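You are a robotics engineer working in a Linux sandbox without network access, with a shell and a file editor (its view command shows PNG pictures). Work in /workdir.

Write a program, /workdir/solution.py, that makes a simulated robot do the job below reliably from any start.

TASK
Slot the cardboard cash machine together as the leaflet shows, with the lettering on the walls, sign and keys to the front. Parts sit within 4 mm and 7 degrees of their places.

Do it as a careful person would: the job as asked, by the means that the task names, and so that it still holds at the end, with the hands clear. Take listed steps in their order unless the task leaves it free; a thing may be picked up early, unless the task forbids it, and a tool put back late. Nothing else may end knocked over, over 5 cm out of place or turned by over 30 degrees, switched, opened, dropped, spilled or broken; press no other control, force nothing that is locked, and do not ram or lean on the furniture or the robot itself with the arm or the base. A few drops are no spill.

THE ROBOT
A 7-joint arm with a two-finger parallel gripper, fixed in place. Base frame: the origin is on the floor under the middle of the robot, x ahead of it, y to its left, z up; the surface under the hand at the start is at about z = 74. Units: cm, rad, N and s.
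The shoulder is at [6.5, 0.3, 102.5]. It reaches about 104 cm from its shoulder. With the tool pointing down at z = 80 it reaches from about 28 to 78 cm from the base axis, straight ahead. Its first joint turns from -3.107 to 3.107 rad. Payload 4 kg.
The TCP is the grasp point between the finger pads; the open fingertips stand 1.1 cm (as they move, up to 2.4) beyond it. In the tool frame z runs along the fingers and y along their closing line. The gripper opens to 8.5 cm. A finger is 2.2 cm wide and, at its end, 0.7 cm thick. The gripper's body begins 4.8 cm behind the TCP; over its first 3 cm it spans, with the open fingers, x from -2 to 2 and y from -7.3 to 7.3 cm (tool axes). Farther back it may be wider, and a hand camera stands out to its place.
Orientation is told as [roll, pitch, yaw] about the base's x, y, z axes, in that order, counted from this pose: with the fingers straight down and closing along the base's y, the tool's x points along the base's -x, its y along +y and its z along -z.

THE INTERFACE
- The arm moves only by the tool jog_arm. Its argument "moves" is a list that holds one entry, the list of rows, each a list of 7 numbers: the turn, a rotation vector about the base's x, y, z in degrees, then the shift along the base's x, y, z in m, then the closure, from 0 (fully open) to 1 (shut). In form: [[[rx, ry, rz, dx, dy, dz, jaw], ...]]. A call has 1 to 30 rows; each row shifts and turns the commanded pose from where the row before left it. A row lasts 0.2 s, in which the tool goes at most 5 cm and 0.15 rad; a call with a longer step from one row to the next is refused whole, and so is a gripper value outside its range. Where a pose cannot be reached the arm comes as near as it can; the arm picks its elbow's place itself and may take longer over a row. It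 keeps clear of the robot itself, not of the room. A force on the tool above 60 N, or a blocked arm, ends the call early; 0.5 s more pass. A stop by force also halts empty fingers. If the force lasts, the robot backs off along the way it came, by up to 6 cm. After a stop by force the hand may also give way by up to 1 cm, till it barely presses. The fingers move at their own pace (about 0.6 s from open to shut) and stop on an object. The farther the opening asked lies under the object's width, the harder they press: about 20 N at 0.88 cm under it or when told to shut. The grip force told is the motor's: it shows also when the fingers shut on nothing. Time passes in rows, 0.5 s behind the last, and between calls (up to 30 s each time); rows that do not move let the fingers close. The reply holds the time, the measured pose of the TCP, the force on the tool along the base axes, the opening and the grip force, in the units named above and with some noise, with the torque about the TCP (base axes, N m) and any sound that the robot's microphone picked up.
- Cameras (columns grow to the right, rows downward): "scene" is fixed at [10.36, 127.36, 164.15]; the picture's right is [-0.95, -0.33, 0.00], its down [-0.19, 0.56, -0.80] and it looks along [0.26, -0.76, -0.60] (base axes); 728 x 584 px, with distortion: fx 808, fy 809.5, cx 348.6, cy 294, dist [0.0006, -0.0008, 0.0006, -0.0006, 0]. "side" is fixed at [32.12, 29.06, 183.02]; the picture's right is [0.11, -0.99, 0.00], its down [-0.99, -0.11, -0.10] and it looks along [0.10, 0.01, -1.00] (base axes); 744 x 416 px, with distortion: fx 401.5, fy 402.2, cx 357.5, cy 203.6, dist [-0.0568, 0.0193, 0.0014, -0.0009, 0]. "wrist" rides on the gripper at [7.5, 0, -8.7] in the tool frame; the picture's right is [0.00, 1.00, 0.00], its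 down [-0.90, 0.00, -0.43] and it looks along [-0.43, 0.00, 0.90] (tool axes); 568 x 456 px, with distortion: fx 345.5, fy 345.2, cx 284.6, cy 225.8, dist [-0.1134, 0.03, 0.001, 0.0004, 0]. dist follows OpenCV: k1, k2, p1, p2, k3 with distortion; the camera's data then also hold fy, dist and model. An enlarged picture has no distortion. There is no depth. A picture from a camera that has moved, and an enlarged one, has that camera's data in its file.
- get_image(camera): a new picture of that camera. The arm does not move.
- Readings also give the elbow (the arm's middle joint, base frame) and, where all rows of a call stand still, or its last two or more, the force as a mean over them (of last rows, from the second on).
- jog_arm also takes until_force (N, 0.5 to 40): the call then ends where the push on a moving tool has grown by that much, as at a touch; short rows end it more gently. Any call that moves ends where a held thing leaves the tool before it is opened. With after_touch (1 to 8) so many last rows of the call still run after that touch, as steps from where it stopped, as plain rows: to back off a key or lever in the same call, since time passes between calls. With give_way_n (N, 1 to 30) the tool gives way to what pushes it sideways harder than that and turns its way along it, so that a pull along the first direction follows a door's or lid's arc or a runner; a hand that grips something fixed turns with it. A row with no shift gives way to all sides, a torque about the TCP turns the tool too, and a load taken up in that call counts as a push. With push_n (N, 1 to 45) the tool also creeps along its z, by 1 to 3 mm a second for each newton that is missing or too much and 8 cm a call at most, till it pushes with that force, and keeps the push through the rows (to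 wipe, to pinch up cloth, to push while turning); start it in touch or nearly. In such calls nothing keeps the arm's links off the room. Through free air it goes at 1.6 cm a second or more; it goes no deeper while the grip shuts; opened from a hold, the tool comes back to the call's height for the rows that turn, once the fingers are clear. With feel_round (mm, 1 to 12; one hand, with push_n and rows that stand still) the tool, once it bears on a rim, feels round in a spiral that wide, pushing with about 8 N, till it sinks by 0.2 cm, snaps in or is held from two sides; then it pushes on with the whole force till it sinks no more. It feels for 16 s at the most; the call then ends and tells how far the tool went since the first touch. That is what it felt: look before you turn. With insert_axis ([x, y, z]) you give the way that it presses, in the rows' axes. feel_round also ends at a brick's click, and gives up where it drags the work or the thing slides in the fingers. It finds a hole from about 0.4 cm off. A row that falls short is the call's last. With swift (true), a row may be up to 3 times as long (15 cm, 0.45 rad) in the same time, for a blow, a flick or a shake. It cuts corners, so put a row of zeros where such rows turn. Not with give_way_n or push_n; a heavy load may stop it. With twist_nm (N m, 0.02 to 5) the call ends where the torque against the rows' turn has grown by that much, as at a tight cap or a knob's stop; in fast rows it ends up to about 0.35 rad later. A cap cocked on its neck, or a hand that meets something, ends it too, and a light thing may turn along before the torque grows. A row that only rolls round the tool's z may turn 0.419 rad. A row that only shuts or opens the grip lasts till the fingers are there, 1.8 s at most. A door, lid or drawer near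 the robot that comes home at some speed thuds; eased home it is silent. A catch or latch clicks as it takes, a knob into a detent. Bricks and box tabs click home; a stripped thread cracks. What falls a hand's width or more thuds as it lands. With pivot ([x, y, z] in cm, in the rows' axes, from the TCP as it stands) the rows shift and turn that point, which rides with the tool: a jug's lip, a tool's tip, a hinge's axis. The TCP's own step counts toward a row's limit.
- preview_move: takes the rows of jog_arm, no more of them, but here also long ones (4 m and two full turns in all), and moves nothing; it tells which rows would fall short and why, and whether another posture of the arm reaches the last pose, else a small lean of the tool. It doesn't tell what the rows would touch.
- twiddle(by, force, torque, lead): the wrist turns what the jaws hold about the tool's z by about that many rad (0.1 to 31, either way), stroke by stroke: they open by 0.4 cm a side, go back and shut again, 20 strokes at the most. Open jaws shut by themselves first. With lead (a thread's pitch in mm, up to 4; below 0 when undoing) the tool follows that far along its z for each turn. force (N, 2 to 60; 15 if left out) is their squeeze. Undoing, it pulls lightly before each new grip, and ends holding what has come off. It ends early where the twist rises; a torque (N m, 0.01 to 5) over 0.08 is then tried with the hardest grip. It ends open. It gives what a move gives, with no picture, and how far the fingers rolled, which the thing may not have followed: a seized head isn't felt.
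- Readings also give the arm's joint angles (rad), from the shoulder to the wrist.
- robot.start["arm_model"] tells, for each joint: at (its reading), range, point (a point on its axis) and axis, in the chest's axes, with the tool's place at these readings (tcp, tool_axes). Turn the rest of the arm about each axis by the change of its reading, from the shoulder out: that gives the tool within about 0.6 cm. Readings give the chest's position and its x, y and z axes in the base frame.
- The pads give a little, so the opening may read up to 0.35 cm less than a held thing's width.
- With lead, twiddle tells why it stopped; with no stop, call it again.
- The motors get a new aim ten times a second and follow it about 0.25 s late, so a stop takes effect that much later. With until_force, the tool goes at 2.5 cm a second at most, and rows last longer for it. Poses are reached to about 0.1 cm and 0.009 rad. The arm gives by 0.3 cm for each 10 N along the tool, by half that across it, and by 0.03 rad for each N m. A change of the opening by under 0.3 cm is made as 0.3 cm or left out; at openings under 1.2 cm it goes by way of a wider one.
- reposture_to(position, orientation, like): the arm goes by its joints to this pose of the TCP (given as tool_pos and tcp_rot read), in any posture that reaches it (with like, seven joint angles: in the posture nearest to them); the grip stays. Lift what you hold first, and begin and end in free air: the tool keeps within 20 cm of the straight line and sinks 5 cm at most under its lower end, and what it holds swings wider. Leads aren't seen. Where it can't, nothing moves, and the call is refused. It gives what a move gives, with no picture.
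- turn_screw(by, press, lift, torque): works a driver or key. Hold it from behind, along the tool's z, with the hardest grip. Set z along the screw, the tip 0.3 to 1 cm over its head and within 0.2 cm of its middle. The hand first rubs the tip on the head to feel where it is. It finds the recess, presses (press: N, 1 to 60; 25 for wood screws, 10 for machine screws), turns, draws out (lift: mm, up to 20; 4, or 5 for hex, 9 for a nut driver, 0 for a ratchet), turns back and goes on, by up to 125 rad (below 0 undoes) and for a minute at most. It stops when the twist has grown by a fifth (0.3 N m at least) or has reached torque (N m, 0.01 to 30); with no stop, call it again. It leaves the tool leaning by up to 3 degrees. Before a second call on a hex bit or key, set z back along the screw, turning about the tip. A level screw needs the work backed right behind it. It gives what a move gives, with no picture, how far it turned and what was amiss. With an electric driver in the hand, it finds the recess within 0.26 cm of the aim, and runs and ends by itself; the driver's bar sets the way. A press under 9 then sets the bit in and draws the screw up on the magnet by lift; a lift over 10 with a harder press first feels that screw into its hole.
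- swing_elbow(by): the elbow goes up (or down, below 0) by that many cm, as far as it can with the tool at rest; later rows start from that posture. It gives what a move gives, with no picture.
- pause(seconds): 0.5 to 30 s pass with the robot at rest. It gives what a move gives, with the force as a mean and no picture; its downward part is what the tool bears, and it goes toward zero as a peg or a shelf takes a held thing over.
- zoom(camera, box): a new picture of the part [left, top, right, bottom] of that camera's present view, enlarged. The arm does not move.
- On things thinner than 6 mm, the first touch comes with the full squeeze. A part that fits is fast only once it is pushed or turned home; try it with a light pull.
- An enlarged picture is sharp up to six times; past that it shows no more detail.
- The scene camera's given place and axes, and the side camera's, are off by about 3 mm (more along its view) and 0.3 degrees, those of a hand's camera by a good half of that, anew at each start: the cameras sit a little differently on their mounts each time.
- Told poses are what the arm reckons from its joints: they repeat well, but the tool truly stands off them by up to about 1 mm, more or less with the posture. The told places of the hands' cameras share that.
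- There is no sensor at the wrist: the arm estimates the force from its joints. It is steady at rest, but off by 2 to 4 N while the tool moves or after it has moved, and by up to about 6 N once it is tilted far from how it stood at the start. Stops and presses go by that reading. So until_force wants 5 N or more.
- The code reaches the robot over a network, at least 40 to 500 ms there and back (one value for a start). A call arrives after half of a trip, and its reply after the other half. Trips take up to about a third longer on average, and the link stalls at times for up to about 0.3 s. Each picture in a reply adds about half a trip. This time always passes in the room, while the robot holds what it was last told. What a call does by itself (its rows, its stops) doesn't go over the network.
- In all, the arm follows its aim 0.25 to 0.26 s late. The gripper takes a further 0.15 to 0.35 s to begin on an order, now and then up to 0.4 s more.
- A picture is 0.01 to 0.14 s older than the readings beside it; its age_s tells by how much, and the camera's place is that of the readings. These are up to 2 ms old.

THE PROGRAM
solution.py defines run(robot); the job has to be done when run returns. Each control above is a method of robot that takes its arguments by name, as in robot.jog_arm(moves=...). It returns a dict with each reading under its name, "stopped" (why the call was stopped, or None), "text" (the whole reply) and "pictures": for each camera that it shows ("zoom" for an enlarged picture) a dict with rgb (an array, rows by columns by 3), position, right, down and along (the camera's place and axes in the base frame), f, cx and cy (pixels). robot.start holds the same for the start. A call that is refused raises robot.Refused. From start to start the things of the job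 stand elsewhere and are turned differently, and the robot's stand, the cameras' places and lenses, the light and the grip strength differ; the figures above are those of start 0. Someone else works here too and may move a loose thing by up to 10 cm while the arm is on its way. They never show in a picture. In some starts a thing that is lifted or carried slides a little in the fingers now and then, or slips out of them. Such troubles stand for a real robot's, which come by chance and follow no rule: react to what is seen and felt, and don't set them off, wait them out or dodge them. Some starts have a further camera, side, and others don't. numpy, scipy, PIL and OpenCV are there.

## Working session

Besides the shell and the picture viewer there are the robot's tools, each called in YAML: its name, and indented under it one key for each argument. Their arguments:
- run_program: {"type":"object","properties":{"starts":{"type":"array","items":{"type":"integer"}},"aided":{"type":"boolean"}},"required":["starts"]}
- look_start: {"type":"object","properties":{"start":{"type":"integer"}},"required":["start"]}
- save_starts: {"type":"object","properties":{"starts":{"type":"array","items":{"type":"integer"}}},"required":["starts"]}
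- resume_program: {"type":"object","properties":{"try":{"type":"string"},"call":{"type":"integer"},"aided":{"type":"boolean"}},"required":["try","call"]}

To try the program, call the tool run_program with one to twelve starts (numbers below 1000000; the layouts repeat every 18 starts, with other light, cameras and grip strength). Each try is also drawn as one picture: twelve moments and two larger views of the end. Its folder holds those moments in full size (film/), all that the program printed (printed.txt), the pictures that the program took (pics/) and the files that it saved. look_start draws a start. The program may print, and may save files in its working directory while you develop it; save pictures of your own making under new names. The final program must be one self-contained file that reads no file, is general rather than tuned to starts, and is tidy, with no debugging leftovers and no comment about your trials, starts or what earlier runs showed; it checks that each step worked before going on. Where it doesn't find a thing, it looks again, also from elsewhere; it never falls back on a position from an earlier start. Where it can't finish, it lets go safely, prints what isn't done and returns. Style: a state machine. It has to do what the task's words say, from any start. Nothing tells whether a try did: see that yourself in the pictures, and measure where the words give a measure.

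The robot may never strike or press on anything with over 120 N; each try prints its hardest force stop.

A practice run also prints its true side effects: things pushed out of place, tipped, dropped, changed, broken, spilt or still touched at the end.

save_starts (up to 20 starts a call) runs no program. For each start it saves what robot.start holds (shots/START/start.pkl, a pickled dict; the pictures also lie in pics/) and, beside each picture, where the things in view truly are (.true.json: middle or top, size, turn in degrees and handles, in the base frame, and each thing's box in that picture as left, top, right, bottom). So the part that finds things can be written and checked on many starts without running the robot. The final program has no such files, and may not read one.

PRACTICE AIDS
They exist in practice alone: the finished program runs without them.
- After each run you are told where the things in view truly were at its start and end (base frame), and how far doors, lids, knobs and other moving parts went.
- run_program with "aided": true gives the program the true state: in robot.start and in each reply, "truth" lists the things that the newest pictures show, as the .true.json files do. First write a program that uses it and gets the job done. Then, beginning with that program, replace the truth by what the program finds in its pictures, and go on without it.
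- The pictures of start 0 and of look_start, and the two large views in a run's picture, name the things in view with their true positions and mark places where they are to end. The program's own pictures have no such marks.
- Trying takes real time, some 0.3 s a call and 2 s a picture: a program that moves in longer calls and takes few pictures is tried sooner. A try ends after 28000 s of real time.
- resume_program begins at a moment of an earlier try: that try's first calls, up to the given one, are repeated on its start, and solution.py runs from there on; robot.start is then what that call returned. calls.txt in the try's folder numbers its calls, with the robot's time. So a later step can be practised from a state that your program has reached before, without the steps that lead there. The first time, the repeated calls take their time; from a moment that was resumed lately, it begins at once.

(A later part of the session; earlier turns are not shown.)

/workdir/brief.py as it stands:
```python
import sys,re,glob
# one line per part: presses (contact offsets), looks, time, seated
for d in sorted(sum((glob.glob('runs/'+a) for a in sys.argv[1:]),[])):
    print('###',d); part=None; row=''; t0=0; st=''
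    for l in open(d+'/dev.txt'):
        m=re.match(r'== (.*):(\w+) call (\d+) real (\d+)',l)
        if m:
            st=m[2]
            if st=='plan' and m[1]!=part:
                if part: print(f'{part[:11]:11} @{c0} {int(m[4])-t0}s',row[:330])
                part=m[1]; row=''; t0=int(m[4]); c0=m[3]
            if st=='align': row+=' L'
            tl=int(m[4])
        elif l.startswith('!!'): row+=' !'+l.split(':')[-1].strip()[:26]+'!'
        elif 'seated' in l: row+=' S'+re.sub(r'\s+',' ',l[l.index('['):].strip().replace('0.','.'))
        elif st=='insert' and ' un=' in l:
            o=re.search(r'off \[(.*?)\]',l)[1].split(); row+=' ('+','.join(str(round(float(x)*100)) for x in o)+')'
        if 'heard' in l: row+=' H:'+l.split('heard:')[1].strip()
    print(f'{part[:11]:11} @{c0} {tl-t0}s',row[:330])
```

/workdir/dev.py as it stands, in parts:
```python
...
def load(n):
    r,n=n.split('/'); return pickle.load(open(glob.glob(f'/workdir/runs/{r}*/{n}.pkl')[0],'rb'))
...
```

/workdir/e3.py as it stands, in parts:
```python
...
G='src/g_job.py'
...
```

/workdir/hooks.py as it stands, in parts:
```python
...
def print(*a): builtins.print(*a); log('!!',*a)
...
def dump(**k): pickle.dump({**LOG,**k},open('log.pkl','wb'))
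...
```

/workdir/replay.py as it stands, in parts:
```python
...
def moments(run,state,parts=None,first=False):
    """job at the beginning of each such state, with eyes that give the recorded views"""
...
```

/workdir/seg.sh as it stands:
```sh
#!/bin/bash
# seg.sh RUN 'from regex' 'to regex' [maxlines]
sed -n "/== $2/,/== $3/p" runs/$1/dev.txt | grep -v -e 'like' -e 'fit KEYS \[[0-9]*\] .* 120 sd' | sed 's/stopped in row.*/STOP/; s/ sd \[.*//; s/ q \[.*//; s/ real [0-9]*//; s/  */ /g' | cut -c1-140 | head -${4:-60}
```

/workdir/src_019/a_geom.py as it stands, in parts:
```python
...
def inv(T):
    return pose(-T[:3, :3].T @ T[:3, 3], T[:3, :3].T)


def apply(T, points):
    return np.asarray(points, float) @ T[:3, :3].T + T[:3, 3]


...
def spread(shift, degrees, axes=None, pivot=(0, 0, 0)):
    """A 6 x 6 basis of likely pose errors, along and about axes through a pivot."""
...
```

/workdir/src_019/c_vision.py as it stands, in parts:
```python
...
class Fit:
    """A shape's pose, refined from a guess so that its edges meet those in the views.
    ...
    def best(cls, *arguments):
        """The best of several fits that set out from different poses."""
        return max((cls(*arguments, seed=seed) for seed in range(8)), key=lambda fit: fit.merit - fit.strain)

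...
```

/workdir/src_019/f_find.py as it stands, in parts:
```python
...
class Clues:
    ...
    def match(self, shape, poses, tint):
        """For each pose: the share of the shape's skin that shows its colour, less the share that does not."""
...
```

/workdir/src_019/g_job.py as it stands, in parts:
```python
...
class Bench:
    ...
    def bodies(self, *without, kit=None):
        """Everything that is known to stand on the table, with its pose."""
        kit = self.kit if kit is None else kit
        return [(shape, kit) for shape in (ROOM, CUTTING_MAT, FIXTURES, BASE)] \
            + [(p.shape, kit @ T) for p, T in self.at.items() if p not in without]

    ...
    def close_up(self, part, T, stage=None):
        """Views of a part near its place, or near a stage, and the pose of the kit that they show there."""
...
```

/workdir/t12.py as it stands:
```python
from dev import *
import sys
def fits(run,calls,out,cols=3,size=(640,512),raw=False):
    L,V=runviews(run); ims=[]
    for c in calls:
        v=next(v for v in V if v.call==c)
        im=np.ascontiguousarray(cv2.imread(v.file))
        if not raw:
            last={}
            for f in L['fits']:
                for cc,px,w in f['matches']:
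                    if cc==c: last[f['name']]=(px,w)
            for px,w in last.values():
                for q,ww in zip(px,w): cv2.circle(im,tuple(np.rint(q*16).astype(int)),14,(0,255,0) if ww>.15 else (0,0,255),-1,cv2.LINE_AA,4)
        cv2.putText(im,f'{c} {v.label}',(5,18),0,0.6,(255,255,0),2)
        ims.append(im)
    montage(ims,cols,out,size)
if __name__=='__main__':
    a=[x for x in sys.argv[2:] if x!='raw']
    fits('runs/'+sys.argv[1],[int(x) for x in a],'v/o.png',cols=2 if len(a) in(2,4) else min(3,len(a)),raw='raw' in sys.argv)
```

run_program:
  starts: [31,34,39,44]

```text
start 31: the program ran to its end; ended at 884 s after 519 calls; force stops 0; side effects: none; picture: runs/019_start31/film.png
truly, at the start (base frame, cm): yellow motor middle [49.3, -13.4, 75.7], turned 1.0 degrees; red battery middle [47.6, 23.5, 77.2], turned 117.0 degrees; card sleeve middle [49.5, -2.5, 77.5], turned -90.0 degrees; white receipt roll middle [40.6, 38.9, 75.1], turned 83.0 degrees; roller bearer middle [50.0, 53.5, 77.4], turned 0.0 degrees; roller bearer middle [50.0, 49.3, 77.4], turned 0.0 degrees; note roller middle [47.0, 41.5, 76.3], turned 0.0 degrees; note roller middle [52.0, 41.5, 76.3], turned 0.0 degrees; play money bundle middle [47.0, 29.6, 75.4], turned -78.0 degrees; side wall middle [53.0, 62.5, 82.9], turned 0.0 degrees; side wall middle [53.0, 58.0, 82.9], turned 0.0 degrees; front wall middle [65.0, -5.0, 77.8], turned -90.0 degrees; back wall middle [75.0, -5.0, 81.8], turned -90.0 degrees; screen panel middle [70.0, -5.0, 78.8], turned -90.0 degrees; deck panel middle [70.8, 52.5, 77.0], turned -90.0 degrees; key block middle [46.1, 14.7, 75.4], turned 163.0 degrees
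truly, at the end (base frame, cm): yellow motor middle [62.3, 20.9, 76.9], turned -1.0 degrees; red battery middle [69.5, 20.1, 78.4], turned 90.0 degrees; card sleeve middle [62.2, 17.8, 78.7], turned -90.0 degrees; white receipt roll middle [69.8, 27.2, 78.1], turned -38.0 degrees; roller bearer middle [62.8, 30.9, 78.0], turned 0.0 degrees; roller bearer middle [62.9, 23.7, 78.0], turned 0.0 degrees; note roller middle [65.1, 27.5, 79.0], turned -179.0 degrees; note roller middle [60.7, 27.4, 79.0], turned -179.0 degrees; play money bundle middle [63.1, 27.3, 80.5], turned -90.0 degrees; side wall middle [65.1, 32.6, 83.5], turned 0.0 degrees; side wall middle [65.1, 15.6, 83.5], turned 0.0 degrees; front wall middle [58.4, 24.1, 79.6], turned -90.0 degrees; back wall middle [71.6, 24.1, 83.6], turned -90.0 degrees; screen panel middle [68.1, 24.1, 86.6], turned -90.0 degrees; deck panel middle [61.9, 24.1, 83.6], turned -90.0 degrees; key block middle [62.0, 24.7, 83.5], turned -90.0 degrees
battery: it has slipped out of the fingers
motor: it has slipped out of the fingers
fitted 19 sim 884.1 real 1542

start 34: the program ran to its end; ended at 667 s after 431 calls; force stops 0; side effects: none; picture: runs/019_start34/film.png
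truly, at the start (base frame, cm): yellow motor middle [44.2, -14.5, 75.7], turned -35.0 degrees; red battery middle [44.5, 18.2, 77.2], turned 100.0 degrees; card sleeve middle [45.9, -2.6, 77.5], turned -147.0 degrees; white receipt roll middle [45.5, 12.0, 76.3], turned -64.0 degrees; roller bearer middle [50.0, 53.5, 77.4], turned 0.0 degrees; roller bearer middle [50.0, 49.3, 77.4], turned 0.0 degrees; note roller middle [47.0, 41.5, 76.3], turned 0.0 degrees; note roller middle [52.0, 41.5, 76.3], turned 0.0 degrees; play money bundle middle [46.6, 28.5, 75.4], turned 50.0 degrees; side wall middle [53.0, 62.5, 82.9], turned 0.0 degrees; side wall middle [53.0, 58.0, 82.9], turned 0.0 degrees; front wall middle [65.0, -5.0, 77.8], turned -90.0 degrees; back wall middle [75.0, -5.0, 81.8], turned -90.0 degrees; screen panel middle [70.0, -5.0, 78.8], turned -90.0 degrees; deck panel middle [70.8, 52.5, 77.0], turned -90.0 degrees; key block middle [49.0, 19.5, 75.4], turned -90.0 degrees
truly, at the end (base frame, cm): yellow motor middle [62.2, 20.9, 76.9], turned 0.0 degrees; red battery middle [69.6, 20.1, 78.4], turned 90.0 degrees; card sleeve middle [62.3, 17.8, 78.7], turned -90.0 degrees; white receipt roll middle [69.9, 27.1, 78.1], turned -163.0 degrees; roller bearer middle [62.8, 30.8, 78.0], turned 0.0 degrees; roller bearer middle [62.9, 23.7, 78.0], turned 0.0 degrees; note roller middle [65.1, 27.3, 79.0], turned -180.0 degrees; note roller middle [60.6, 27.4, 79.0], turned 179.0 degrees; play money bundle middle [63.0, 27.3, 80.5], turned 90.0 degrees; side wall middle [65.1, 32.6, 83.5], turned 0.0 degrees; side wall middle [65.1, 15.6, 83.5], turned 0.0 degrees; front wall middle [58.5, 24.1, 79.6], turned -90.0 degrees; back wall middle [71.8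, 24.1, 83.6], turned -90.0 degrees; screen panel middle [68.1, 24.0, 86.6], turned -90.0 degrees; deck panel middle [62.0, 24.0, 83.6], turned -90.0 degrees; key block middle [62.2, 24.5, 83.5], turned -90.0 degrees
fitted 19 sim 666.9 real 1307

start 39: the program ran to its end; ended at 697 s after 425 calls; force stops 0; side effects: none; picture: runs/019_start39/film.png
truly, at the start (base frame, cm): yellow motor middle [32.8, -1.0, 75.6], turned -131.0 degrees; red battery middle [39.8, -3.9, 77.2], turned 39.0 degrees; card sleeve middle [35.5, -13.9, 77.5], turned -146.0 degrees; white receipt roll middle [36.8, 15.9, 76.3], turned -84.0 degrees; roller bearer middle [40.0, 53.5, 77.4], turned 0.0 degrees; roller bearer middle [40.0, 49.3, 77.4], turned 0.0 degrees; note roller middle [37.0, 41.5, 76.3], turned 0.0 degrees; note roller middle [42.0, 41.5, 76.3], turned 0.0 degrees; play money bundle middle [38.7, 29.5, 75.4], turned 0.0 degrees; side wall middle [43.0, 62.5, 82.9], turned 0.0 degrees; side wall middle [43.0, 58.0, 82.9], turned 0.0 degrees; front wall middle [55.0, -5.0, 77.8], turned -90.0 degrees; back wall middle [65.0, -5.0, 81.8], turned -90.0 degrees; screen panel middle [60.0, -5.0, 78.8], turned -90.0 degrees; deck panel middle [60.8, 52.5, 77.0], turned -90.0 degrees; key block middle [37.2, 20.9, 75.4], turned 2.0 degrees
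truly, at the end (base frame, cm): yellow motor middle [52.3, 21.0, 77.2], turned 0.0 degrees; red battery middle [59.5, 20.1, 78.4], turned -90.0 degrees; card sleeve middle [52.3, 17.7, 78.7], turned -90.0 degrees; white receipt roll middle [59.9, 27.1, 78.1], turned -155.0 degrees; roller bearer middle [52.8, 30.9, 78.0], turned 0.0 degrees; roller bearer middle [52.8, 23.7, 78.0], turned 0.0 degrees; note roller middle [55.1, 27.4, 79.0], turned 180.0 degrees; note roller middle [50.7, 27.4, 79.0], turned 179.0 degrees; play money bundle middle [53.0, 27.3, 80.5], turned -90.0 degrees; side wall middle [55.0, 32.6, 83.5], turned 0.0 degrees; side wall middle [55.0, 15.6, 83.5], turned 0.0 degrees; front wall middle [48.4, 24.1, 79.6], turned -90.0 degrees; back wall middle [61.6, 24.1, 83.6], turned -90.0 degrees; screen panel middle [58.1, 24.1, 86.6], turned -90.0 degrees; deck panel middle [51.9, 24.0, 83.6], turned -90.0 degrees; key block middle [52.1, 24.5, 83.5], turned -90.0 degrees
fitted 19 sim 696.7 real 1278

start 44: the program ran to its end; ended at 864 s after 535 calls; force stops 0; side effects: none; picture: runs/019_start44/film.png
truly, at the start (base frame, cm): yellow motor middle [39.5, 17.5, 75.7], turned 0.0 degrees; red battery middle [38.5, 12.5, 77.2], turned -90.0 degrees; card sleeve middle [39.0, -4.1, 77.5], turned 130.0 degrees; white receipt roll middle [30.2, 14.6, 75.1], turned 96.0 degrees; roller bearer middle [40.0, 63.5, 77.4], turned 0.0 degrees; roller bearer middle [40.0, 59.3, 77.4], turned 0.0 degrees; note roller middle [37.0, 51.5, 76.3], turned 0.0 degrees; note roller middle [42.0, 51.5, 76.3], turned 0.0 degrees; play money bundle middle [37.5, 32.1, 75.4], turned -93.0 degrees; side wall middle [43.0, 72.5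, 82.9], turned 0.0 degrees; side wall middle [43.0, 68.0, 82.9], turned 0.0 degrees; front wall middle [55.0, 5.0, 77.8], turned -90.0 degrees; back wall middle [65.0, 5.0, 81.8], turned -90.0 degrees; screen panel middle [60.0, 5.0, 78.8], turned -90.0 degrees; deck panel middle [60.8, 62.5, 77.0], turned -90.0 degrees; key block middle [36.4, 24.8, 75.4], turned -80.0 degrees
truly, at the end (base frame, cm): yellow motor middle [52.2, 30.9, 76.9], turned 0.0 degrees; red battery middle [59.5, 30.1, 78.4], turned 90.0 degrees; card sleeve middle [52.2, 27.8, 78.7], turned 90.0 degrees; white receipt roll middle [59.7, 37.1, 78.1], turned 112.0 degrees; roller bearer middle [52.7, 40.9, 78.0], turned 0.0 degrees; roller bearer middle [52.7, 33.7, 78.0], turned 0.0 degrees; note roller middle [54.9, 37.4, 79.0], turned -180.0 degrees; note roller middle [50.6, 37.5, 79.0], turned -180.0 degrees; play money bundle middle [53.0, 37.3, 80.5], turned -90.0 degrees; side wall middle [54.9, 42.6, 83.5], turned 0.0 degrees; side wall middle [54.9, 25.6, 83.5], turned 0.0 degrees; front wall middle [48.4, 34.1, 79.6], turned -90.0 degrees; back wall middle [61.5, 34.1, 83.6], turned -90.0 degrees; screen panel middle [57.9, 34.1, 86.6], turned -90.0 degrees; deck panel middle [51.7, 34.1, 83.6], turned -90.0 degrees; key block middle [51.9, 34.7, 83.5], turned -90.0 degrees
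motor: the motor is not where it was
card: it has been shifted
card: it does not sit in its place
fitted 19 sim 864.0 real 1630
```

```bash
cd /workdir; python brief.py '019*' | awk '/###/ || /!/ || gsub(/\(/,"(")>2 || /motor/' | cut -c1-260; grep -h -o 'mem [0-9]*' runs/019*/dev.txt | sort -k2 -n | tail -1; ./seg.sh 019_start39 'motor:align' 'receipt roll:plan' | cut -c1-130; grep -A45 'sign:inspect' runs/019_start39/dev.txt | grep -v jog | cut -c1-110
```

```text
### runs/019_start31
battery     @29 111s  !it has slipped out of the ! L (6,1,49) (-4,-3,-9) S[-.05 .04 -.11 .31 .03 -.63]
motor       @73 241s  !it has slipped out of the ! L (-3,-1,-10) L (-4,2,50) (3,-3,43) (9,3,35) L L (5,2,-1) S[ .08 -.04 .02 1.21 .77 -.31]
left side w @324 119s  L (2,4,113) (-4,-4,102) (3,-2,100) L (-3,14,111) (-5,-18,-6) S[-.06 -.15 -.00 .19 .08 .03]
back wall   @371 82s  L (0,-10,968) (3,0,369) (-3,-3,5) S[-.09 .00 -.03 .14 .61 .24]
### runs/019_start34
battery     @29 72s  L (2,1,63) (-6,0,63) (3,-3,3) S[ .02 .04 -.10 -.71 .08 179.20]
motor       @50 44s  L (0,-3,2) S[-.02 -.00 -.04 -.02 .31 -.12]
left bearer @129 97s  L (2,0,101) (-2,-1,93) (3,13,130) L (0,-11,12) S[ .08 -.08 -.00 -.37 -.28 -.05]
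back wall   @274 76s  L (11,-9,955) (-6,-1,353) (5,2,-1) S[ .04 .00 -.17 .23 -.13 .18]
card        @337 60s  L (1,1,170) (-6,6,19) (-3,11,19) S[ .08 .11 .01 -.05 -.89 .16]
roof        @376 75s  L (-2,0,107) (12,7,105) (-2,-13,104) L (-8,9,1) S[-.05 .08 .02 -.18 -.09 -.18]
### runs/019_start39
motor       @48 57s  L (4,4,45) (2,-4,27) (-7,3,14) S[ .05 .01 .29 .51 -3.69 -.11]
right side  @208 99s  L (1,-1,99) (1,1,108) (0,-2,95) L (-3,2,44) (3,2,0) S[-.04 -.07 -.04 .32 -.26 .29]
back wall   @276 78s  L (3,15,955) (1,-2,350) (1,-5,-2) S[-.02 -.04 -.05 -.39 -.43 -.74]
card        @338 68s  L (0,2,185) (3,-1,19) (6,1,18) S[ .12 .05 .04 -2.26 .37 .18]
### runs/019_start44
motor       @48 122s  !the motor is not where it ! L (-7,-3,60) (7,6,58) (1,-8,-2) S[ .01 -.02 -.01 .85 -.15 -.92]
left side w @259 252s  L (-5,6,99) (-6,-2,89) (15,-10,117) L (-8,4,96) (23,-5,121) (-13,-10,123) L (6,16,123) (13,-5,122) (10,9,123) L (-10,-20,120) (-18,-3,98) (-34,28,117) L (-29,8,119) (31,4,119) (18,-21,120) L (-1,22,119) (43,24,121) (-46,-12,122) L (-2,-2
back wall   @342 77s  L (1,-5,940) (2,3,345) (0,1,-1) S[ .01 .04 -.17 .08 .21 .11]
card        @404 202s  !it has been shifted! L (2,8,434) (1,15,433) (2,-7,14) (0,-2,16) (-6,0,16) !it does not sit in its pla! L (1,-1,7) S[.11 .04 .01 .15 .24 .04]
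mem 427
== motor:align call 59
 fit group [60] [ 0.00 0.04 -0.00 -0.06 -0.05 -0.08] 1.00/0.62 203
 fit group [61] [-0.02 -0.05 -0.05 -0.02 -0.03 -0.02] 1.00/0.72 446
 fit MOTOR [60, 61] [ 0.02 -0.02 -0.08 0.14 -0.94 -0.26] 0.98/0.64 218
 fit MOTOR [60, 61] [ 0.09 -0.02 -0.13 0.30 -1.09 -0.27] 0.98/0.65 222
 fit MOTOR [60, 61] [ 0.00 0.00 -0.00 0.06 -0.03 0.02] 0.98/0.64 222
== motor:insert call 61
 62 jog 2 t 112.6 off [-0.01 -0.03 1.09] rot [-0.05 -0.24 -0.03] F [-1.9, 1.6, -0.5] w 2.2 18.0 3s 
 63 jog 10 un=6 t 114.8 off [0.04 0.04 0.45] rot [-0.05 -0.24 -0.03] F [-3.3, 3.1, -1.1] w 2.2 18.4 4s STOP
 64 jog 10 un=6 t 117.6 off [ 0.02 -0.04 0.27] rot [ 0.06 -0.75 0.01] F [-2.6, 0.9, -0.2] w 2.2 18.3 5s STOP
 65 jog 9 un=6 t 120.2 off [-0.07 0.03 0.14] rot [ 0.16 -0.41 -0.01] F [-2.4, 2.1, -0.6] w 2.2 18.6 6s STOP
== motor:release call 65
 66 jog 1 t 121.5 off [-0.08 -0.03 0.10] rot [-0.21 -0.12 0.02] F [-2.1, 2.1, -1.0] w 3.31 0.1 3s 
 67 jog 2 t 122.7 [48.32, 21.09, 82.41] F [-3.5, 0.8, -0.6] w 3.31 0.0 1s 
== motor:verify call 67
 fit group [68] [-0.03 0.02 0.04 -0.03 -0.02 -0.06] 0.98/0.61 266
 fit group [69] [-0.01 -0.01 -0.07 -0.04 -0.04 -0.00] 1.00/0.73 463
 fit MOTOR [68, 69] [ 0.13 -0.06 0.15 0.41 -3.23 -0.02] 0.95/0.62 223
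 seated motor [ 0.05 0.01 0.29 0.51 -3.69 -0.11]
== motor:choose call 69 mem 315
== receipt roll:plan call 69
== sign:inspect call 413 real 1239
     fit BATTERY [416, 419, 422, 423] [-0.12 -0.04 -0.11 -0.48  0.60 -0.79] 0.97/0.76 30 sd [0.11 0.11 0.11]
     fit MOTOR [416, 419, 422, 423] [0.00 0.00 0.00 0.00 0.00 0.00] 0.00/0.00 0 sd [0.15 0.15 0.15]
     fit ROLL [416, 419, 422, 423] [ 0.14  0.16 -0.27  0.21  0.25 -0.12] 1.00/0.89 8 sd [0.13 0.09 0.11]
     fit SLEEVE [416, 419, 422, 423] [ 0.04 -0.07  0.02  0.34  0.15  0.02] 1.00/0.85 27 sd [0.07 0.07 0.15]
     fit BEARER [416, 419, 422, 423] [-0.12 -0.13  0.01  0.24 -0.22  0.88] 1.00/0.89 1 sd [0.13 0.12 0.15]
     fit BEARER [416, 419, 422, 423] [ 0.29 -0.14 -0.05  0.65  0.67 -0.42] 0.94/0.78 16 sd [0.06 0.10 0.14]
     fit ROLLER [416, 419, 422, 423] [0.00 0.00 0.00 0.00 0.00 0.00] 0.00/0.00 0 sd [0.15 0.15 0.15]
     fit ROLLER [416, 419, 422, 423] [ 0.10  0.07  0.02  0.07 -0.05  0.05] 1.00/0.85 23 sd [0.10 0.11 0.11]
     fit MONEY [416, 419, 422, 423] [ 0.26 -0.13  0.01 -0.09  1.22  0.57] 0.97/0.85 72 sd [0.02 0.05 0.10]
     fit SIDE [416, 419, 422, 423] [ 0.13 -0.24 -0.03  1.86  0.14  0.05] 0.95/0.59 533 sd [0.01 0.01 0.02]
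     fit SIDE [416, 419, 422, 423] [ 0.13 -0.21  0.00  1.88 -0.13  0.17] 0.98/0.64 576 sd [0.01 0.01 0.02]
     fit FRONT [416, 419, 422, 423] [ 0.15 -0.23 -0.10 -0.19 -0.43 -0.34] 0.98/0.70 135 sd [0.09 0.04 0.10]
     fit BACK [416, 419, 422, 423] [ 0.09 -0.13  0.01 -0.09 -0.08 -0.96] 0.99/0.79 104 sd [0.06 0.01 0.11]
     fit SCREEN [416, 419, 422, 423] [-0.16  0.08 -0.03 -0.06  0.18 -0.18] 1.00/0.80 245 sd [0.03 0.02 0.08]
     fit DECK [416, 419, 422, 423] [ 0.09  0.01 -0.05  0.03 -0.05 -0.05] 0.96/0.74 979 sd [0.01 0.01 0.02]
     fit CARD [416, 419, 422, 423] [ 0.02  0.01 -0.11 -0.29 -0.20 -0.27] 1.00/0.72 350 sd [0.02 0.03 0.03]
     fit KEYS [416, 419, 422, 423] [ 0.08  0.01  0.04 -0.18  0.01 -0.27] 0.97/0.60 1033 sd [0.01 0.01 0.02]
     fit ROOF [416, 419, 422, 423] [-0.02  0.01  0.04  0.01  0.24  0.16] 0.97/0.72 908 sd [0.00 0.01 0.01]
     fit SIGN [416, 419, 422, 423] [ 0.06  0.00  0.14 -0.28 -0.19  0.33] 0.96/0.62 638 sd [0.00 0.01 0.01]
== sign:choose call 423 real 1267 mem 315
== sign:finish call 423 real 1267
```

```bash
cd /workdir && ./seg.sh 019_start44 'left side wall:plan' 'front wall:plan' 200 | grep -v -e '^==' | sed 's/ t [0-9.]* / /; s/ w 0.*//' | awk '!/fit SIDE/ || !s++ || 1' | cut -c1-120 | awk '/fit SIDE/{l=$0; n++; if(n==1) print; next} {if(n>1) print l; n=0; print}' | head -100
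```

```text
 choose_grasp c2.12 w0.6 o1.6 r1.7 tcp[-3.87 0.00 -0.38] z[ 0.79 0.00 -0.61] cam[-0.61 0.00 -0.79] 2s
 choose_grasp c1.89 w0.6 o2.8 r1.7 tcp[-3.49 0.00 0.16] z[ 0.61 0.00 -0.79] cam[-0.79 0.00 -0.61] 0s
 261 jog 30 [34.76, 72.47, 85.64] F [2.0, -0.7, 0.6] w 1.67 0.1
 fit SIDE [262] [ 0.05 -0.07 -0.01 -0.21 0.43 -0.04] 0.98/0.73 192
 264 jog 1 [35.17, 72.52, 85.42] F [0.8, -1.3, 0.3] w 1.67 0.1 1s 
 265 jog 10 un=7 [38.51, 72.47, 82.73] F [1.2, -1.0, -0.2] w 1.67 0.1 3s 
 266 jog 2 un=7 [39.0, 72.65, 82.58] F [1.5, -2.6, 0.3] w 1.67 0.0 1s 
 267 jog 1 [38.99, 72.62, 82.57] F [1.7, -2.3, 1.6]
 268 jog 2 off [-11.98 29.89 1.09] rot [-0.42 0.43 0.04] F [2.1, -1.2, -0.5]
 270 jog 14 off [-0.05 0.02 2.35] rot [ 0.11 0.03 -0.02] F [1.7, -1.2, 0.2]
 fit group [271] [ 0.15 0.00 0.02 -0.02 0.01 0.01] 0.94/0.57 352
 fit group [272] [-0.23 0.06 -0.22 -0.02 0.05 -0.07] 0.93/0.66 268
 fit SIDE [271, 272] [ 0.01 0.02 0.04 -0.12 -0.13 0.23] 0.98/0.64 374
 fit SIDE [271, 272] [-0.02 0.00 -0.01 0.00 0.02 0.03] 0.98/0.64 372
 273 jog 2 off [ 0.04 -0.04 1.55] rot [-0.12 -0.18 0.21] F [2.1, -0.8, 1.3]
 274 jog 13 un=6 off [-0.05 0.06 0.99] rot [-0.12 -0.07 0.21] F [1.7, -1.7, 1.2]
 275 jog 14 un=6 off [-0.06 -0.02 0.89] rot [-0.12 0.05 0.27] F [1.1, -1.5, 0.0]
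 276 jog 13 un=6 off [ 0.15 -0.10 1.17] rot [-0.12 -0.07 0.27] F [0.5, -1.6, -0.7]
 277 jog 2 off [ 0.15 -0.04 2.07] rot [-0.05 -0.07 0.24] F [1.1, -1.9, -2.1]
 fit group [278] [ 0.20 -0.05 0.01 -0.01 0.03 -0.05] 0.94/0.57 327
 fit group [279] [-0.22 0.09 -0.23 -0.01 0.05 -0.12] 0.97/0.67 261
 fit SIDE [278, 279] [ 0.01 0.02 0.09 -0.06 -0.22 0.20] 0.97/0.63 372
 fit SIDE [278, 279] [-0.00 0.00 0.00 0.04 0.08 0.04] 0.97/0.63 372
 280 jog 2 off [0.09 0.00 1.66] rot [-0.06 -0.19 0.32] F [1.3, -1.9, -0.3]
 281 jog 14 un=6 off [-0.08 0.04 0.96] rot [-0.06 -0.08 0.32] F [0.5, -0.5, -0.7]
 282 jog 14 un=6 off [ 0.23 -0.05 1.21] rot [-0.06 -0.08 0.32] F [0.6, -1.2, -1.0]
 283 jog 15 un=6 off [-0.13 -0.10 1.23] rot [-0.06 -0.08 0.32] F [1.6, -1.4, 0.8]
 284 jog 2 off [-0.16 -0.08 2.11] rot [ 0.01 -0.08 0.41] F [2.1, -1.1, -1.2]
 fit group [285] [ 0.22 -0.02 0.00 0.00 0.02 0.00] 0.95/0.57 334
 fit group [286] [-0.23 0.07 -0.21 -0.01 0.04 -0.17] 0.94/0.65 276
 fit SIDE [285, 286] [ 0.06 0.03 0.07 -0.06 -0.19 0.09] 0.97/0.63 374
 fit SIDE [285, 286] [-0.01 0.00 0.01 0.04 0.09 0.03] 0.98/0.64 373
 287 jog 2 off [0.13 0.02 1.61] rot [-0.06 -0.05 0.28] F [1.8, -1.3, 0.6]
 288 jog 13 un=6 off [0.06 0.16 1.23] rot [-0.06 -0.05 0.28] F [1.3, -2.4, 0.4]
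 289 jog 15 un=6 off [ 0.13 -0.05 1.22] rot [-0.06 -0.05 0.28] F [2.9, -1.9, 0.1]
 290 jog 15 un=6 off [0.10 0.09 1.23] rot [-0.06 -0.05 0.28] F [2.6, -2.1, 0.0]
 291 jog 2 off [0.15 0.16 2.11] rot [ 0.01 -0.05 0.25] F [2.2, -1.0, -1.5]
 fit group [292] [ 0.20 0.01 0.03 -0.06 0.02 -0.28] 0.95/0.59 334
 fit group [293] [-0.22 0.04 -0.23 -0.01 0.06 0.03] 0.97/0.68 253
 fit SIDE [292, 293] [ 0.09 -0.01 0.05 -0.14 -0.24 0.03] 0.97/0.60 373
 fit SIDE [292, 293] [-0.08 -0.00 0.11 -0.04 0.07 -0.02] 0.98/0.63 379
 294 jog 2 off [ 0.02 -0.18 1.57] rot [-0.09 -0.20 0.38] F [2.6, -0.7, -0.4]
 295 jog 13 un=6 off [-0.10 -0.20 1.20] rot [-0.09 -0.09 0.38] F [1.6, -1.4, 1.1]
 296 jog 15 un=6 off [-0.18 -0.03 0.98] rot [-0.13 -0.37 0.34] F [2.0, -1.4, 2.0]
 297 jog 14 un=6 off [-0.34 0.28 1.17] rot [-0.09 0.03 0.38] F [1.4, -2.1, 0.8]
 298 jog 2 off [-0.32 0.26 2.03] rot [-0.02 -0.09 0.36] F [1.7, -1.0, -1.6]
 fit group [299] [ 0.18 0.01 0.02 -0.08 0.02 -0.30] 0.95/0.60 349
 fit group [300] [-0.20 0.04 -0.21 0.03 0.07 0.07] 0.96/0.66 269
 fit SIDE [299, 300] [ 0.14 -0.01 0.05 -0.05 -0.13 -0.04] 0.95/0.59 374
 fit SIDE [299, 300] [ 0.01 -0.01 -0.00 -0.06 -0.04 -0.07] 0.97/0.61 380
 301 jog 2 off [-0.28 0.10 1.67] rot [ 0.05 -0.11 0.34] F [1.3, -0.6, 0.4]
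 302 jog 14 un=6 off [-0.29 0.08 1.19] rot [0.05 0.00 0.34] F [1.1, 0.2, 1.9]
 303 jog 15 un=6 off [0.31 0.04 1.19] rot [ 0.01 0.00 -0.11] F [1.4, -1.0, 1.5]
 304 jog 15 un=6 off [ 0.18 -0.21 1.20] rot [ 0.08 0.00 -0.02] F [2.8, -1.9, 2.0]
 305 jog 2 off [ 0.19 -0.22 2.04] rot [ 0.08 0.00 -0.13] F [1.9, -1.4, -0.8]
 fit group [306] [ 0.22 -0.03 0.01 -0.02 0.03 -0.10] 0.93/0.56 327
 fit group [307] [-0.23 0.08 -0.23 -0.01 0.06 -0.09] 0.94/0.65 266
 fit SIDE [306, 307] [ 0.05 0.02 0.07 -0.06 -0.13 0.20] 0.98/0.63 374
 fit SIDE [306, 307] [ 0.00 0.00 0.00 -0.01 -0.01 -0.00] 0.97/0.60 379
 308 jog 2 off [0.01 0.26 1.58] rot [-0.06 -0.02 -0.03] F [2.0, -1.6, 1.3]
 309 jog 13 un=6 off [-0.01 0.22 1.19] rot [-0.06 0.10 -0.03] F [1.9, -1.8, 2.6]
 310 jog 15 un=6 off [0.43 0.24 1.21] rot [-0.03 -0.02 0.02] F [1.1, -0.7, 2.3]
 311 jog 15 un=6 off [-0.46 -0.12 1.22] rot [-0.09 0.04 -0.13] F [1.7, -0.3, 1.4]
 312 jog 2 off [-0.45 -0.13 2.08] rot [-0.03 -0.02 -0.10] F [1.7, -0.9, 0.1]
 fit group [313] [ 0.17 -0.02 0.02 -0.07 0.00 -0.25] 0.95/0.59 339
 fit group [314] [-0.19 0.07 -0.22 -0.00 0.06 0.01] 0.93/0.66 279
 fit SIDE [313, 314] [ 0.09 -0.01 0.05 -0.02 -0.10 -0.00] 0.95/0.60 379
 fit SIDE [313, 314] [ 0.00 -0.00 -0.00 -0.05 -0.02 -0.04] 0.97/0.63 379
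 315 jog 2 off [-0.00 -0.29 1.55] rot [ 0.02 0.02 -0.13] F [2.9, -0.6, 0.9]
 316 jog 13 un=6 off [-0.02 -0.28 1.19] rot [ 0.05 0.13 -0.08] F [2.6, -1.2, 2.3]
 317 jog 15 un=6 off [-0.19 0.06 0.04] rot [-0.05 0.02 -0.05] F [2.6, -2.2, 3.1]
 318 jog 1 off [-0.32 0.06 0.00] rot [-0.05 0.02 -0.05] F [2.3, -1.6, 0.9] w 1.67 0.0 6s 
 319 jog 4 [47.15, 42.76, 86.14] F [2.3, -1.6, 0.1] w 1.67 0.1 2s 
 fit group [320] [ 0.16 0.01 0.04 -0.10 -0.01 -0.17] 0.96/0.60 379
 fit group [321] [-0.23 0.05 -0.23 0.09 0.09 0.09] 0.96/0.64 419
 fit SIDE [320, 321] [-0.17 -0.03 0.02 0.11 -0.01 0.39] 0.97/0.64 433
 seated left side wall [-0.15 0.03 0.08 -0.01 0.01 0.09]
```

```bash
cd /workdir && python - <<'E'
from t12 import *
fits('runs/019_start44',[271,272,320,321],'v/o.png',cols=2,size=(900,720))
E
```

```text
(no output)
```

View /workdir/v/o.png

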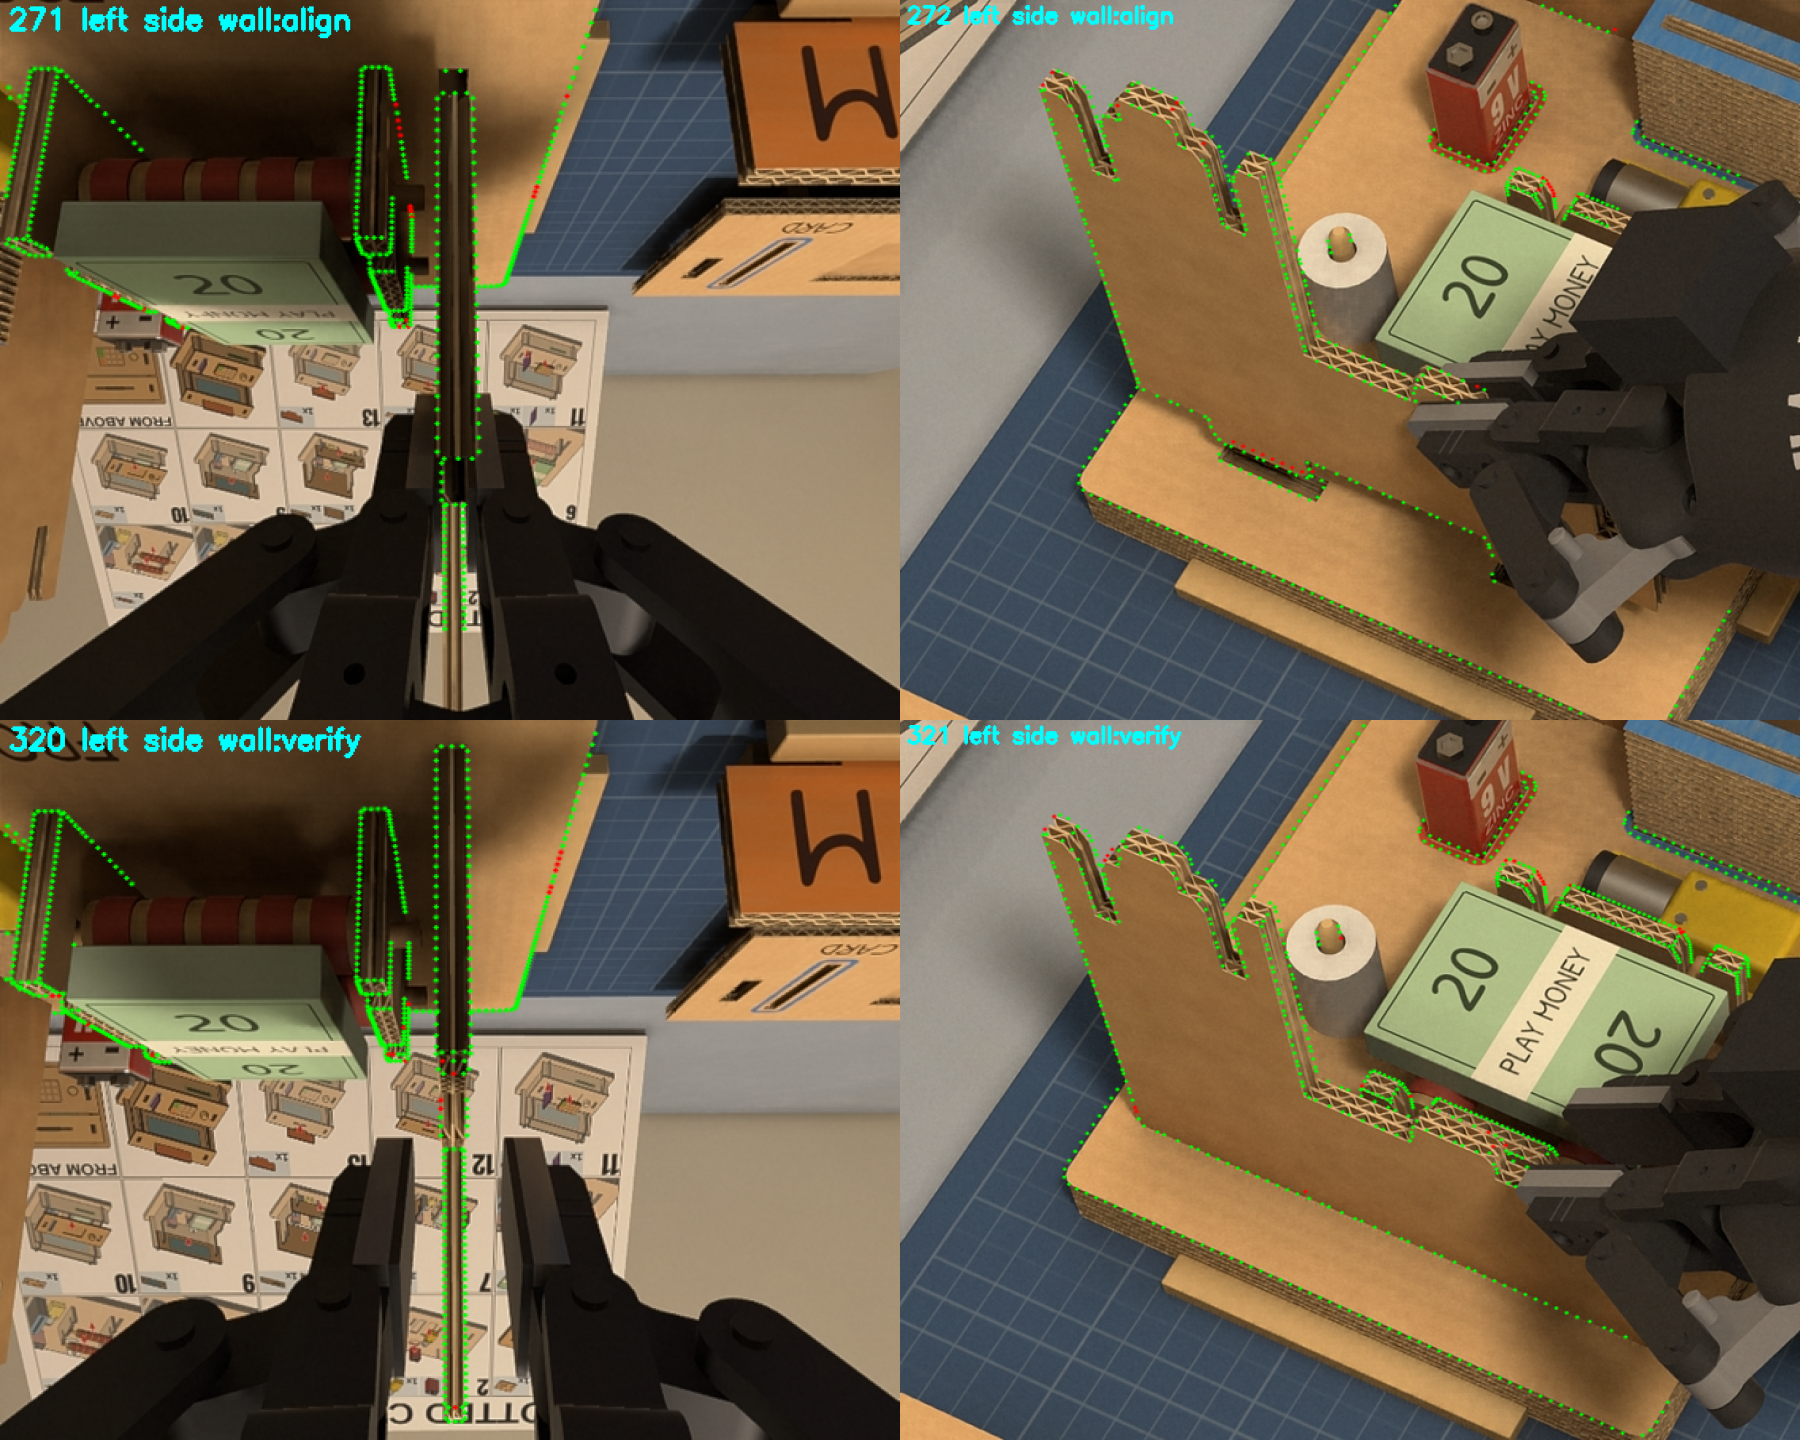

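```bash
cd /workdir && grep 'fit group \[27[12]\]' runs/019_start44/dev.txt; python - <<'E'
import re,glob,numpy as np,collections
np.set_printoptions(precision=2,suppress=True,linewidth=200)
S=collections.defaultdict(list); G=collections.defaultdict(list); TR=collections.defaultdict(list)
num=lambda s:[float(x) for x in re.findall(r'-?\d+\.\d+',s)]
for d in sorted(glob.glob('runs/01[6789]*')):
    st='';g=None;first=None;n=0
    for l in open(d+'/dev.txt'):
        m=re.match(r'== (.*):(\w+) call',l)
        if m:
            part,st=m[1],m[2]; k=0
            if st=='plan': n=0
        if 'fit group' in l and st=='verify' and k==0: g=num(l)[:3]; k=1
        if st=='insert' and 'un=6' in l: n+=1
        if 'seated' in l: S[part].append(num(l)[:3]); G[part].append(g); TR[part].append(n)
for p in S:
    s,g=np.array(S[p]),np.array(G[p]); print(f'{p:16}',len(s),'seat',s.mean(0),s.std(0),'zmax',s[:,2].max(),'kit',g.mean(0),g.std(0),'corr',[round(float(np.corrcoef(s[:,i],g[:,i])[0,1]),1) for i in range(3)],'tries',sorted(TR[p])[-4:])
E
```

```text
     fit group [271] [ 0.15  0.00  0.02 -0.02  0.01  0.01] 0.94/0.57 352 sd [0.01 0.01 0.01]
     fit group [272] [-0.23  0.06 -0.22 -0.02  0.05 -0.07] 0.93/0.66 268 sd [0.08 0.09 0.16]
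battery          19 seat [ 0.01  0.02 -0.09] [0.04 0.05 0.03] zmax -0.04 kit [ 0.01 -0.01  0.  ] [0.03 0.03 0.04] corr [0.6, 0.0, -0.1] tries [2, 2, 2, 3]
motor            19 seat [0.03 0.01 0.01] [0.04 0.03 0.09] zmax 0.29 kit [0.02 0.   0.04] [0.03 0.02 0.03] corr [-0.2, 0.3, 0.1] tries [2, 3, 3, 4]
receipt roll     16 seat [ 0.03  0.   -0.06] [0.03 0.03 0.04] zmax -0.01 kit [ 0.01 -0.01 -0.04] [0.02 0.03 0.04] corr [0.1, -0.0, -0.6] tries [2, 2, 2, 2]
card sleeve      17 seat [0.05 0.01 0.01] [0.05 0.04 0.03] zmax 0.04 kit [0.04 0.   0.1 ] [0.04 0.03 0.03] corr [0.2, 0.0, 0.2] tries [2, 2, 2, 2]
right bearer     18 seat [0.03 0.   0.01] [0.03 0.02 0.02] zmax 0.04 kit [ 0.01  0.01 -0.02] [0.03 0.03 0.04] corr [0.2, -0.1, -0.4] tries [1, 1, 1, 3]
left bearer      18 seat [ 0.03 -0.03 -0.01] [0.04 0.02 0.03] zmax 0.03 kit [ 0.05  0.01 -0.05] [0.04 0.03 0.05] corr [0.0, 0.3, -0.2] tries [1, 1, 3, 4]
back roller      17 seat [ 0.04  0.06 -0.05] [0.03 0.04 0.03] zmax -0.0 kit [ 0.04 -0.   -0.03] [0.04 0.02 0.03] corr [0.6, 0.2, -0.2] tries [1, 1, 1, 2]
front roller     18 seat [ 0.01  0.09 -0.06] [0.03 0.05 0.03] zmax -0.0 kit [ 0.06  0.01 -0.02] [0.04 0.03 0.04] corr [0.3, 0.0, -0.7] tries [1, 1, 1, 1]
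money            17 seat [0.07 0.   0.04] [0.04 0.03 0.03] zmax 0.09 kit [ 0.07  0.03 -0.05] [0.05 0.04 0.03] corr [-0.2, -0.3, -0.6] tries [1, 1, 1, 1]
right side wall  17 seat [-0.02 -0.08  0.05] [0.03 0.03 0.05] zmax 0.13 kit [ 0.04  0.05 -0.02] [0.04 0.03 0.04] corr [0.4, 0.3, -0.5] tries [4, 5, 5, 12]
left side wall   17 seat [-0.06 -0.03  0.  ] [0.05 0.06 0.05] zmax 0.08 kit [ 0.1   0.01 -0.03] [0.05 0.04 0.06] corr [-0.5, -0.6, 0.6] tries [5, 5, 5, 20]
front wall       17 seat [ 0.03 -0.02  0.04] [0.05 0.07 0.07] zmax 0.27 kit [0.07 0.01 0.03] [0.04 0.04 0.04] corr [-0.0, 0.3, 0.4] tries [2, 2, 2, 2]
back wall        17 seat [ 0.02 -0.04 -0.04] [0.08 0.08 0.08] zmax 0.14 kit [ 0.03  0.02 -0.03] [0.04 0.06 0.06] corr [0.2, 0.3, 0.2] tries [3, 3, 4, 5]
screen           17 seat [ 0.01  0.03 -0.  ] [0.04 0.08 0.06] zmax 0.12 kit [ 0.03  0.   -0.02] [0.07 0.05 0.04] corr [-0.1, -0.2, -0.3] tries [2, 2, 2, 2]
deck             17 seat [0.02 0.03 0.03] [0.04 0.05 0.05] zmax 0.12 kit [ 0.04 -0.02 -0.01] [0.05 0.06 0.05] corr [0.3, 0.2, -0.7] tries [1, 2, 2, 2]
card             17 seat [ 0.06  0.06 -0.03] [0.07 0.05 0.14] zmax 0.11 kit [ 0.06 -0.04  0.03] [0.05 0.07 0.06] corr [0.3, 0.2, 0.1] tries [2, 2, 2, 4]
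key block        17 seat [ 0.02  0.01 -0.01] [0.04 0.08 0.04] zmax 0.07 kit [ 0.05 -0.01  0.03] [0.07 0.05 0.06] corr [-0.0, 0.3, -0.9] tries [1, 1, 1, 4]
roof             17 seat [ 0.02 -0.01  0.02] [0.06 0.06 0.03] zmax 0.09 kit [ 0.01 -0.03  0.01] [0.08 0.07 0.05] corr [-0.6, -0.4, -0.3] tries [2, 4, 4, 5]
sign             17 seat [ 0.01  0.01 -0.02] [0.02 0.07 0.05] zmax 0.07 kit [0.05 0.01 0.05] [0.07 0.1  0.06] corr [0.1, 0.3, -0.2] tries [1, 1, 1, 1]
```

```bash
cd /workdir && cat > t44.py <<'E'
from replay import *
from multiprocessing import Pool
def one(run):
    out=[]
    for j in moments(run,'verify',['bearer','side wall','front wall','screen','deck','roof','sign','key block','sleeve','battery','motor']):
        try:
            p,b=j.part,j.bench; views,kit=b.close_up(p,b.kit@b.at[p]); bodies=b.bodies(p,kit=kit)[3:]
            f=Fit.best(p.shape,kit@b.at[p],spread(.15,1.5),views,bodies)
            if len(views)<2: continue
            foot=p.shape.foot(f.T); e=apply(inv(kit)@f.T,foot)-apply(p.place,p.shape.foot(p.place))
            a=Fit(p.shape,f.T,spread(.2,.01),views[1:],bodies); d=(a.T-f.T)[:3,3]; r=views[1].T[:3,0]
            out.append((run,p.name,e,kit[:3,:3].T@r,d@r,a.count,a.support,kit[:3,:3].T@views[0].T[:3,2]))
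        except Exception as x: print(run,p.name,x)
    return out
if __name__=='__main__':
    R=sum(Pool(2).map(one,[os.path.basename(d) for d in sorted(glob.glob('runs/01[6789]*'))]),[])
    pickle.dump(R,open('t44.pkl','wb'))
E
OMP_NUM_THREADS=1 python t44.py; python - <<'E'
import pickle,numpy as np,collections
np.set_printoptions(precision=2,suppress=True,linewidth=200)
R=pickle.load(open('/workdir/t44.pkl','rb')); by=collections.defaultdict(list)
for r in R: by[r[1]].append(r)
rms=lambda x:round(float(np.sqrt(np.mean(np.square(x)))),3)
for n,rs in by.items():
    e=np.array([r[2]@r[3] for r in rs]); d=np.array([r[4] for r in rs]); E=np.array([r[2] for r in rs])
    print(f'{n:16}',len(rs),'e',E.mean(0),E.std(0),'d',d.mean().round(2),d.std().round(2),'rms',[rms(e+k*d) for k in (0,.3,.6,1)])
E
```

```text
battery          19 e [ 0.01  0.02 -0.1 ] [0.04 0.05 0.04] d 0.0 0.03 rms [0.042, 0.041, 0.042, 0.044]
motor            20 e [ 0.04  0.01 -0.03] [0.05 0.03 0.06] d -0.0 0.02 rms [0.057, 0.055, 0.055, 0.055]
card sleeve      18 e [ 0.07  0.02 -0.01] [0.09 0.05 0.04] d 0.04 0.08 rms [0.113, 0.089, 0.067, 0.044]
right bearer     18 e [ 0.04  0.01 -0.  ] [0.03 0.02 0.02] d -0.01 0.02 rms [0.047, 0.046, 0.045, 0.046]
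left bearer      18 e [ 0.03 -0.03 -0.02] [0.04 0.03 0.03] d -0.02 0.02 rms [0.047, 0.047, 0.049, 0.054]
right side wall  17 e [-0.03 -0.08  0.04] [0.03 0.03 0.05] d -0.0 0.02 rms [0.057, 0.057, 0.058, 0.061]
left side wall   17 e [-0.05 -0.02 -0.01] [0.05 0.06 0.05] d -0.01 0.03 rms [0.068, 0.06, 0.054, 0.047]
front wall       20 e [ 0.02 -0.01  0.04] [0.07 0.1  0.12] d -0.0 0.03 rms [0.068, 0.067, 0.066, 0.066]
screen           17 e [ 0.01  0.03 -0.03] [0.04 0.08 0.07] d 0.0 0.02 rms [0.034, 0.032, 0.031, 0.032]
deck             17 e [ 0.02  0.03 -0.01] [0.04 0.05 0.05] d 0.04 0.03 rms [0.048, 0.044, 0.044, 0.051]
key block        17 e [ 0.02  0.01 -0.03] [0.04 0.08 0.04] d -0.0 0.03 rms [0.056, 0.054, 0.054, 0.055]
roof             17 e [ 0.02 -0.01 -0.  ] [0.06 0.06 0.03] d 0.03 0.03 rms [0.048, 0.046, 0.048, 0.056]
sign             17 e [ 0.01  0.01 -0.04] [0.02 0.07 0.06] d 0.0 0.03 rms [0.045, 0.041, 0.037, 0.034]
```

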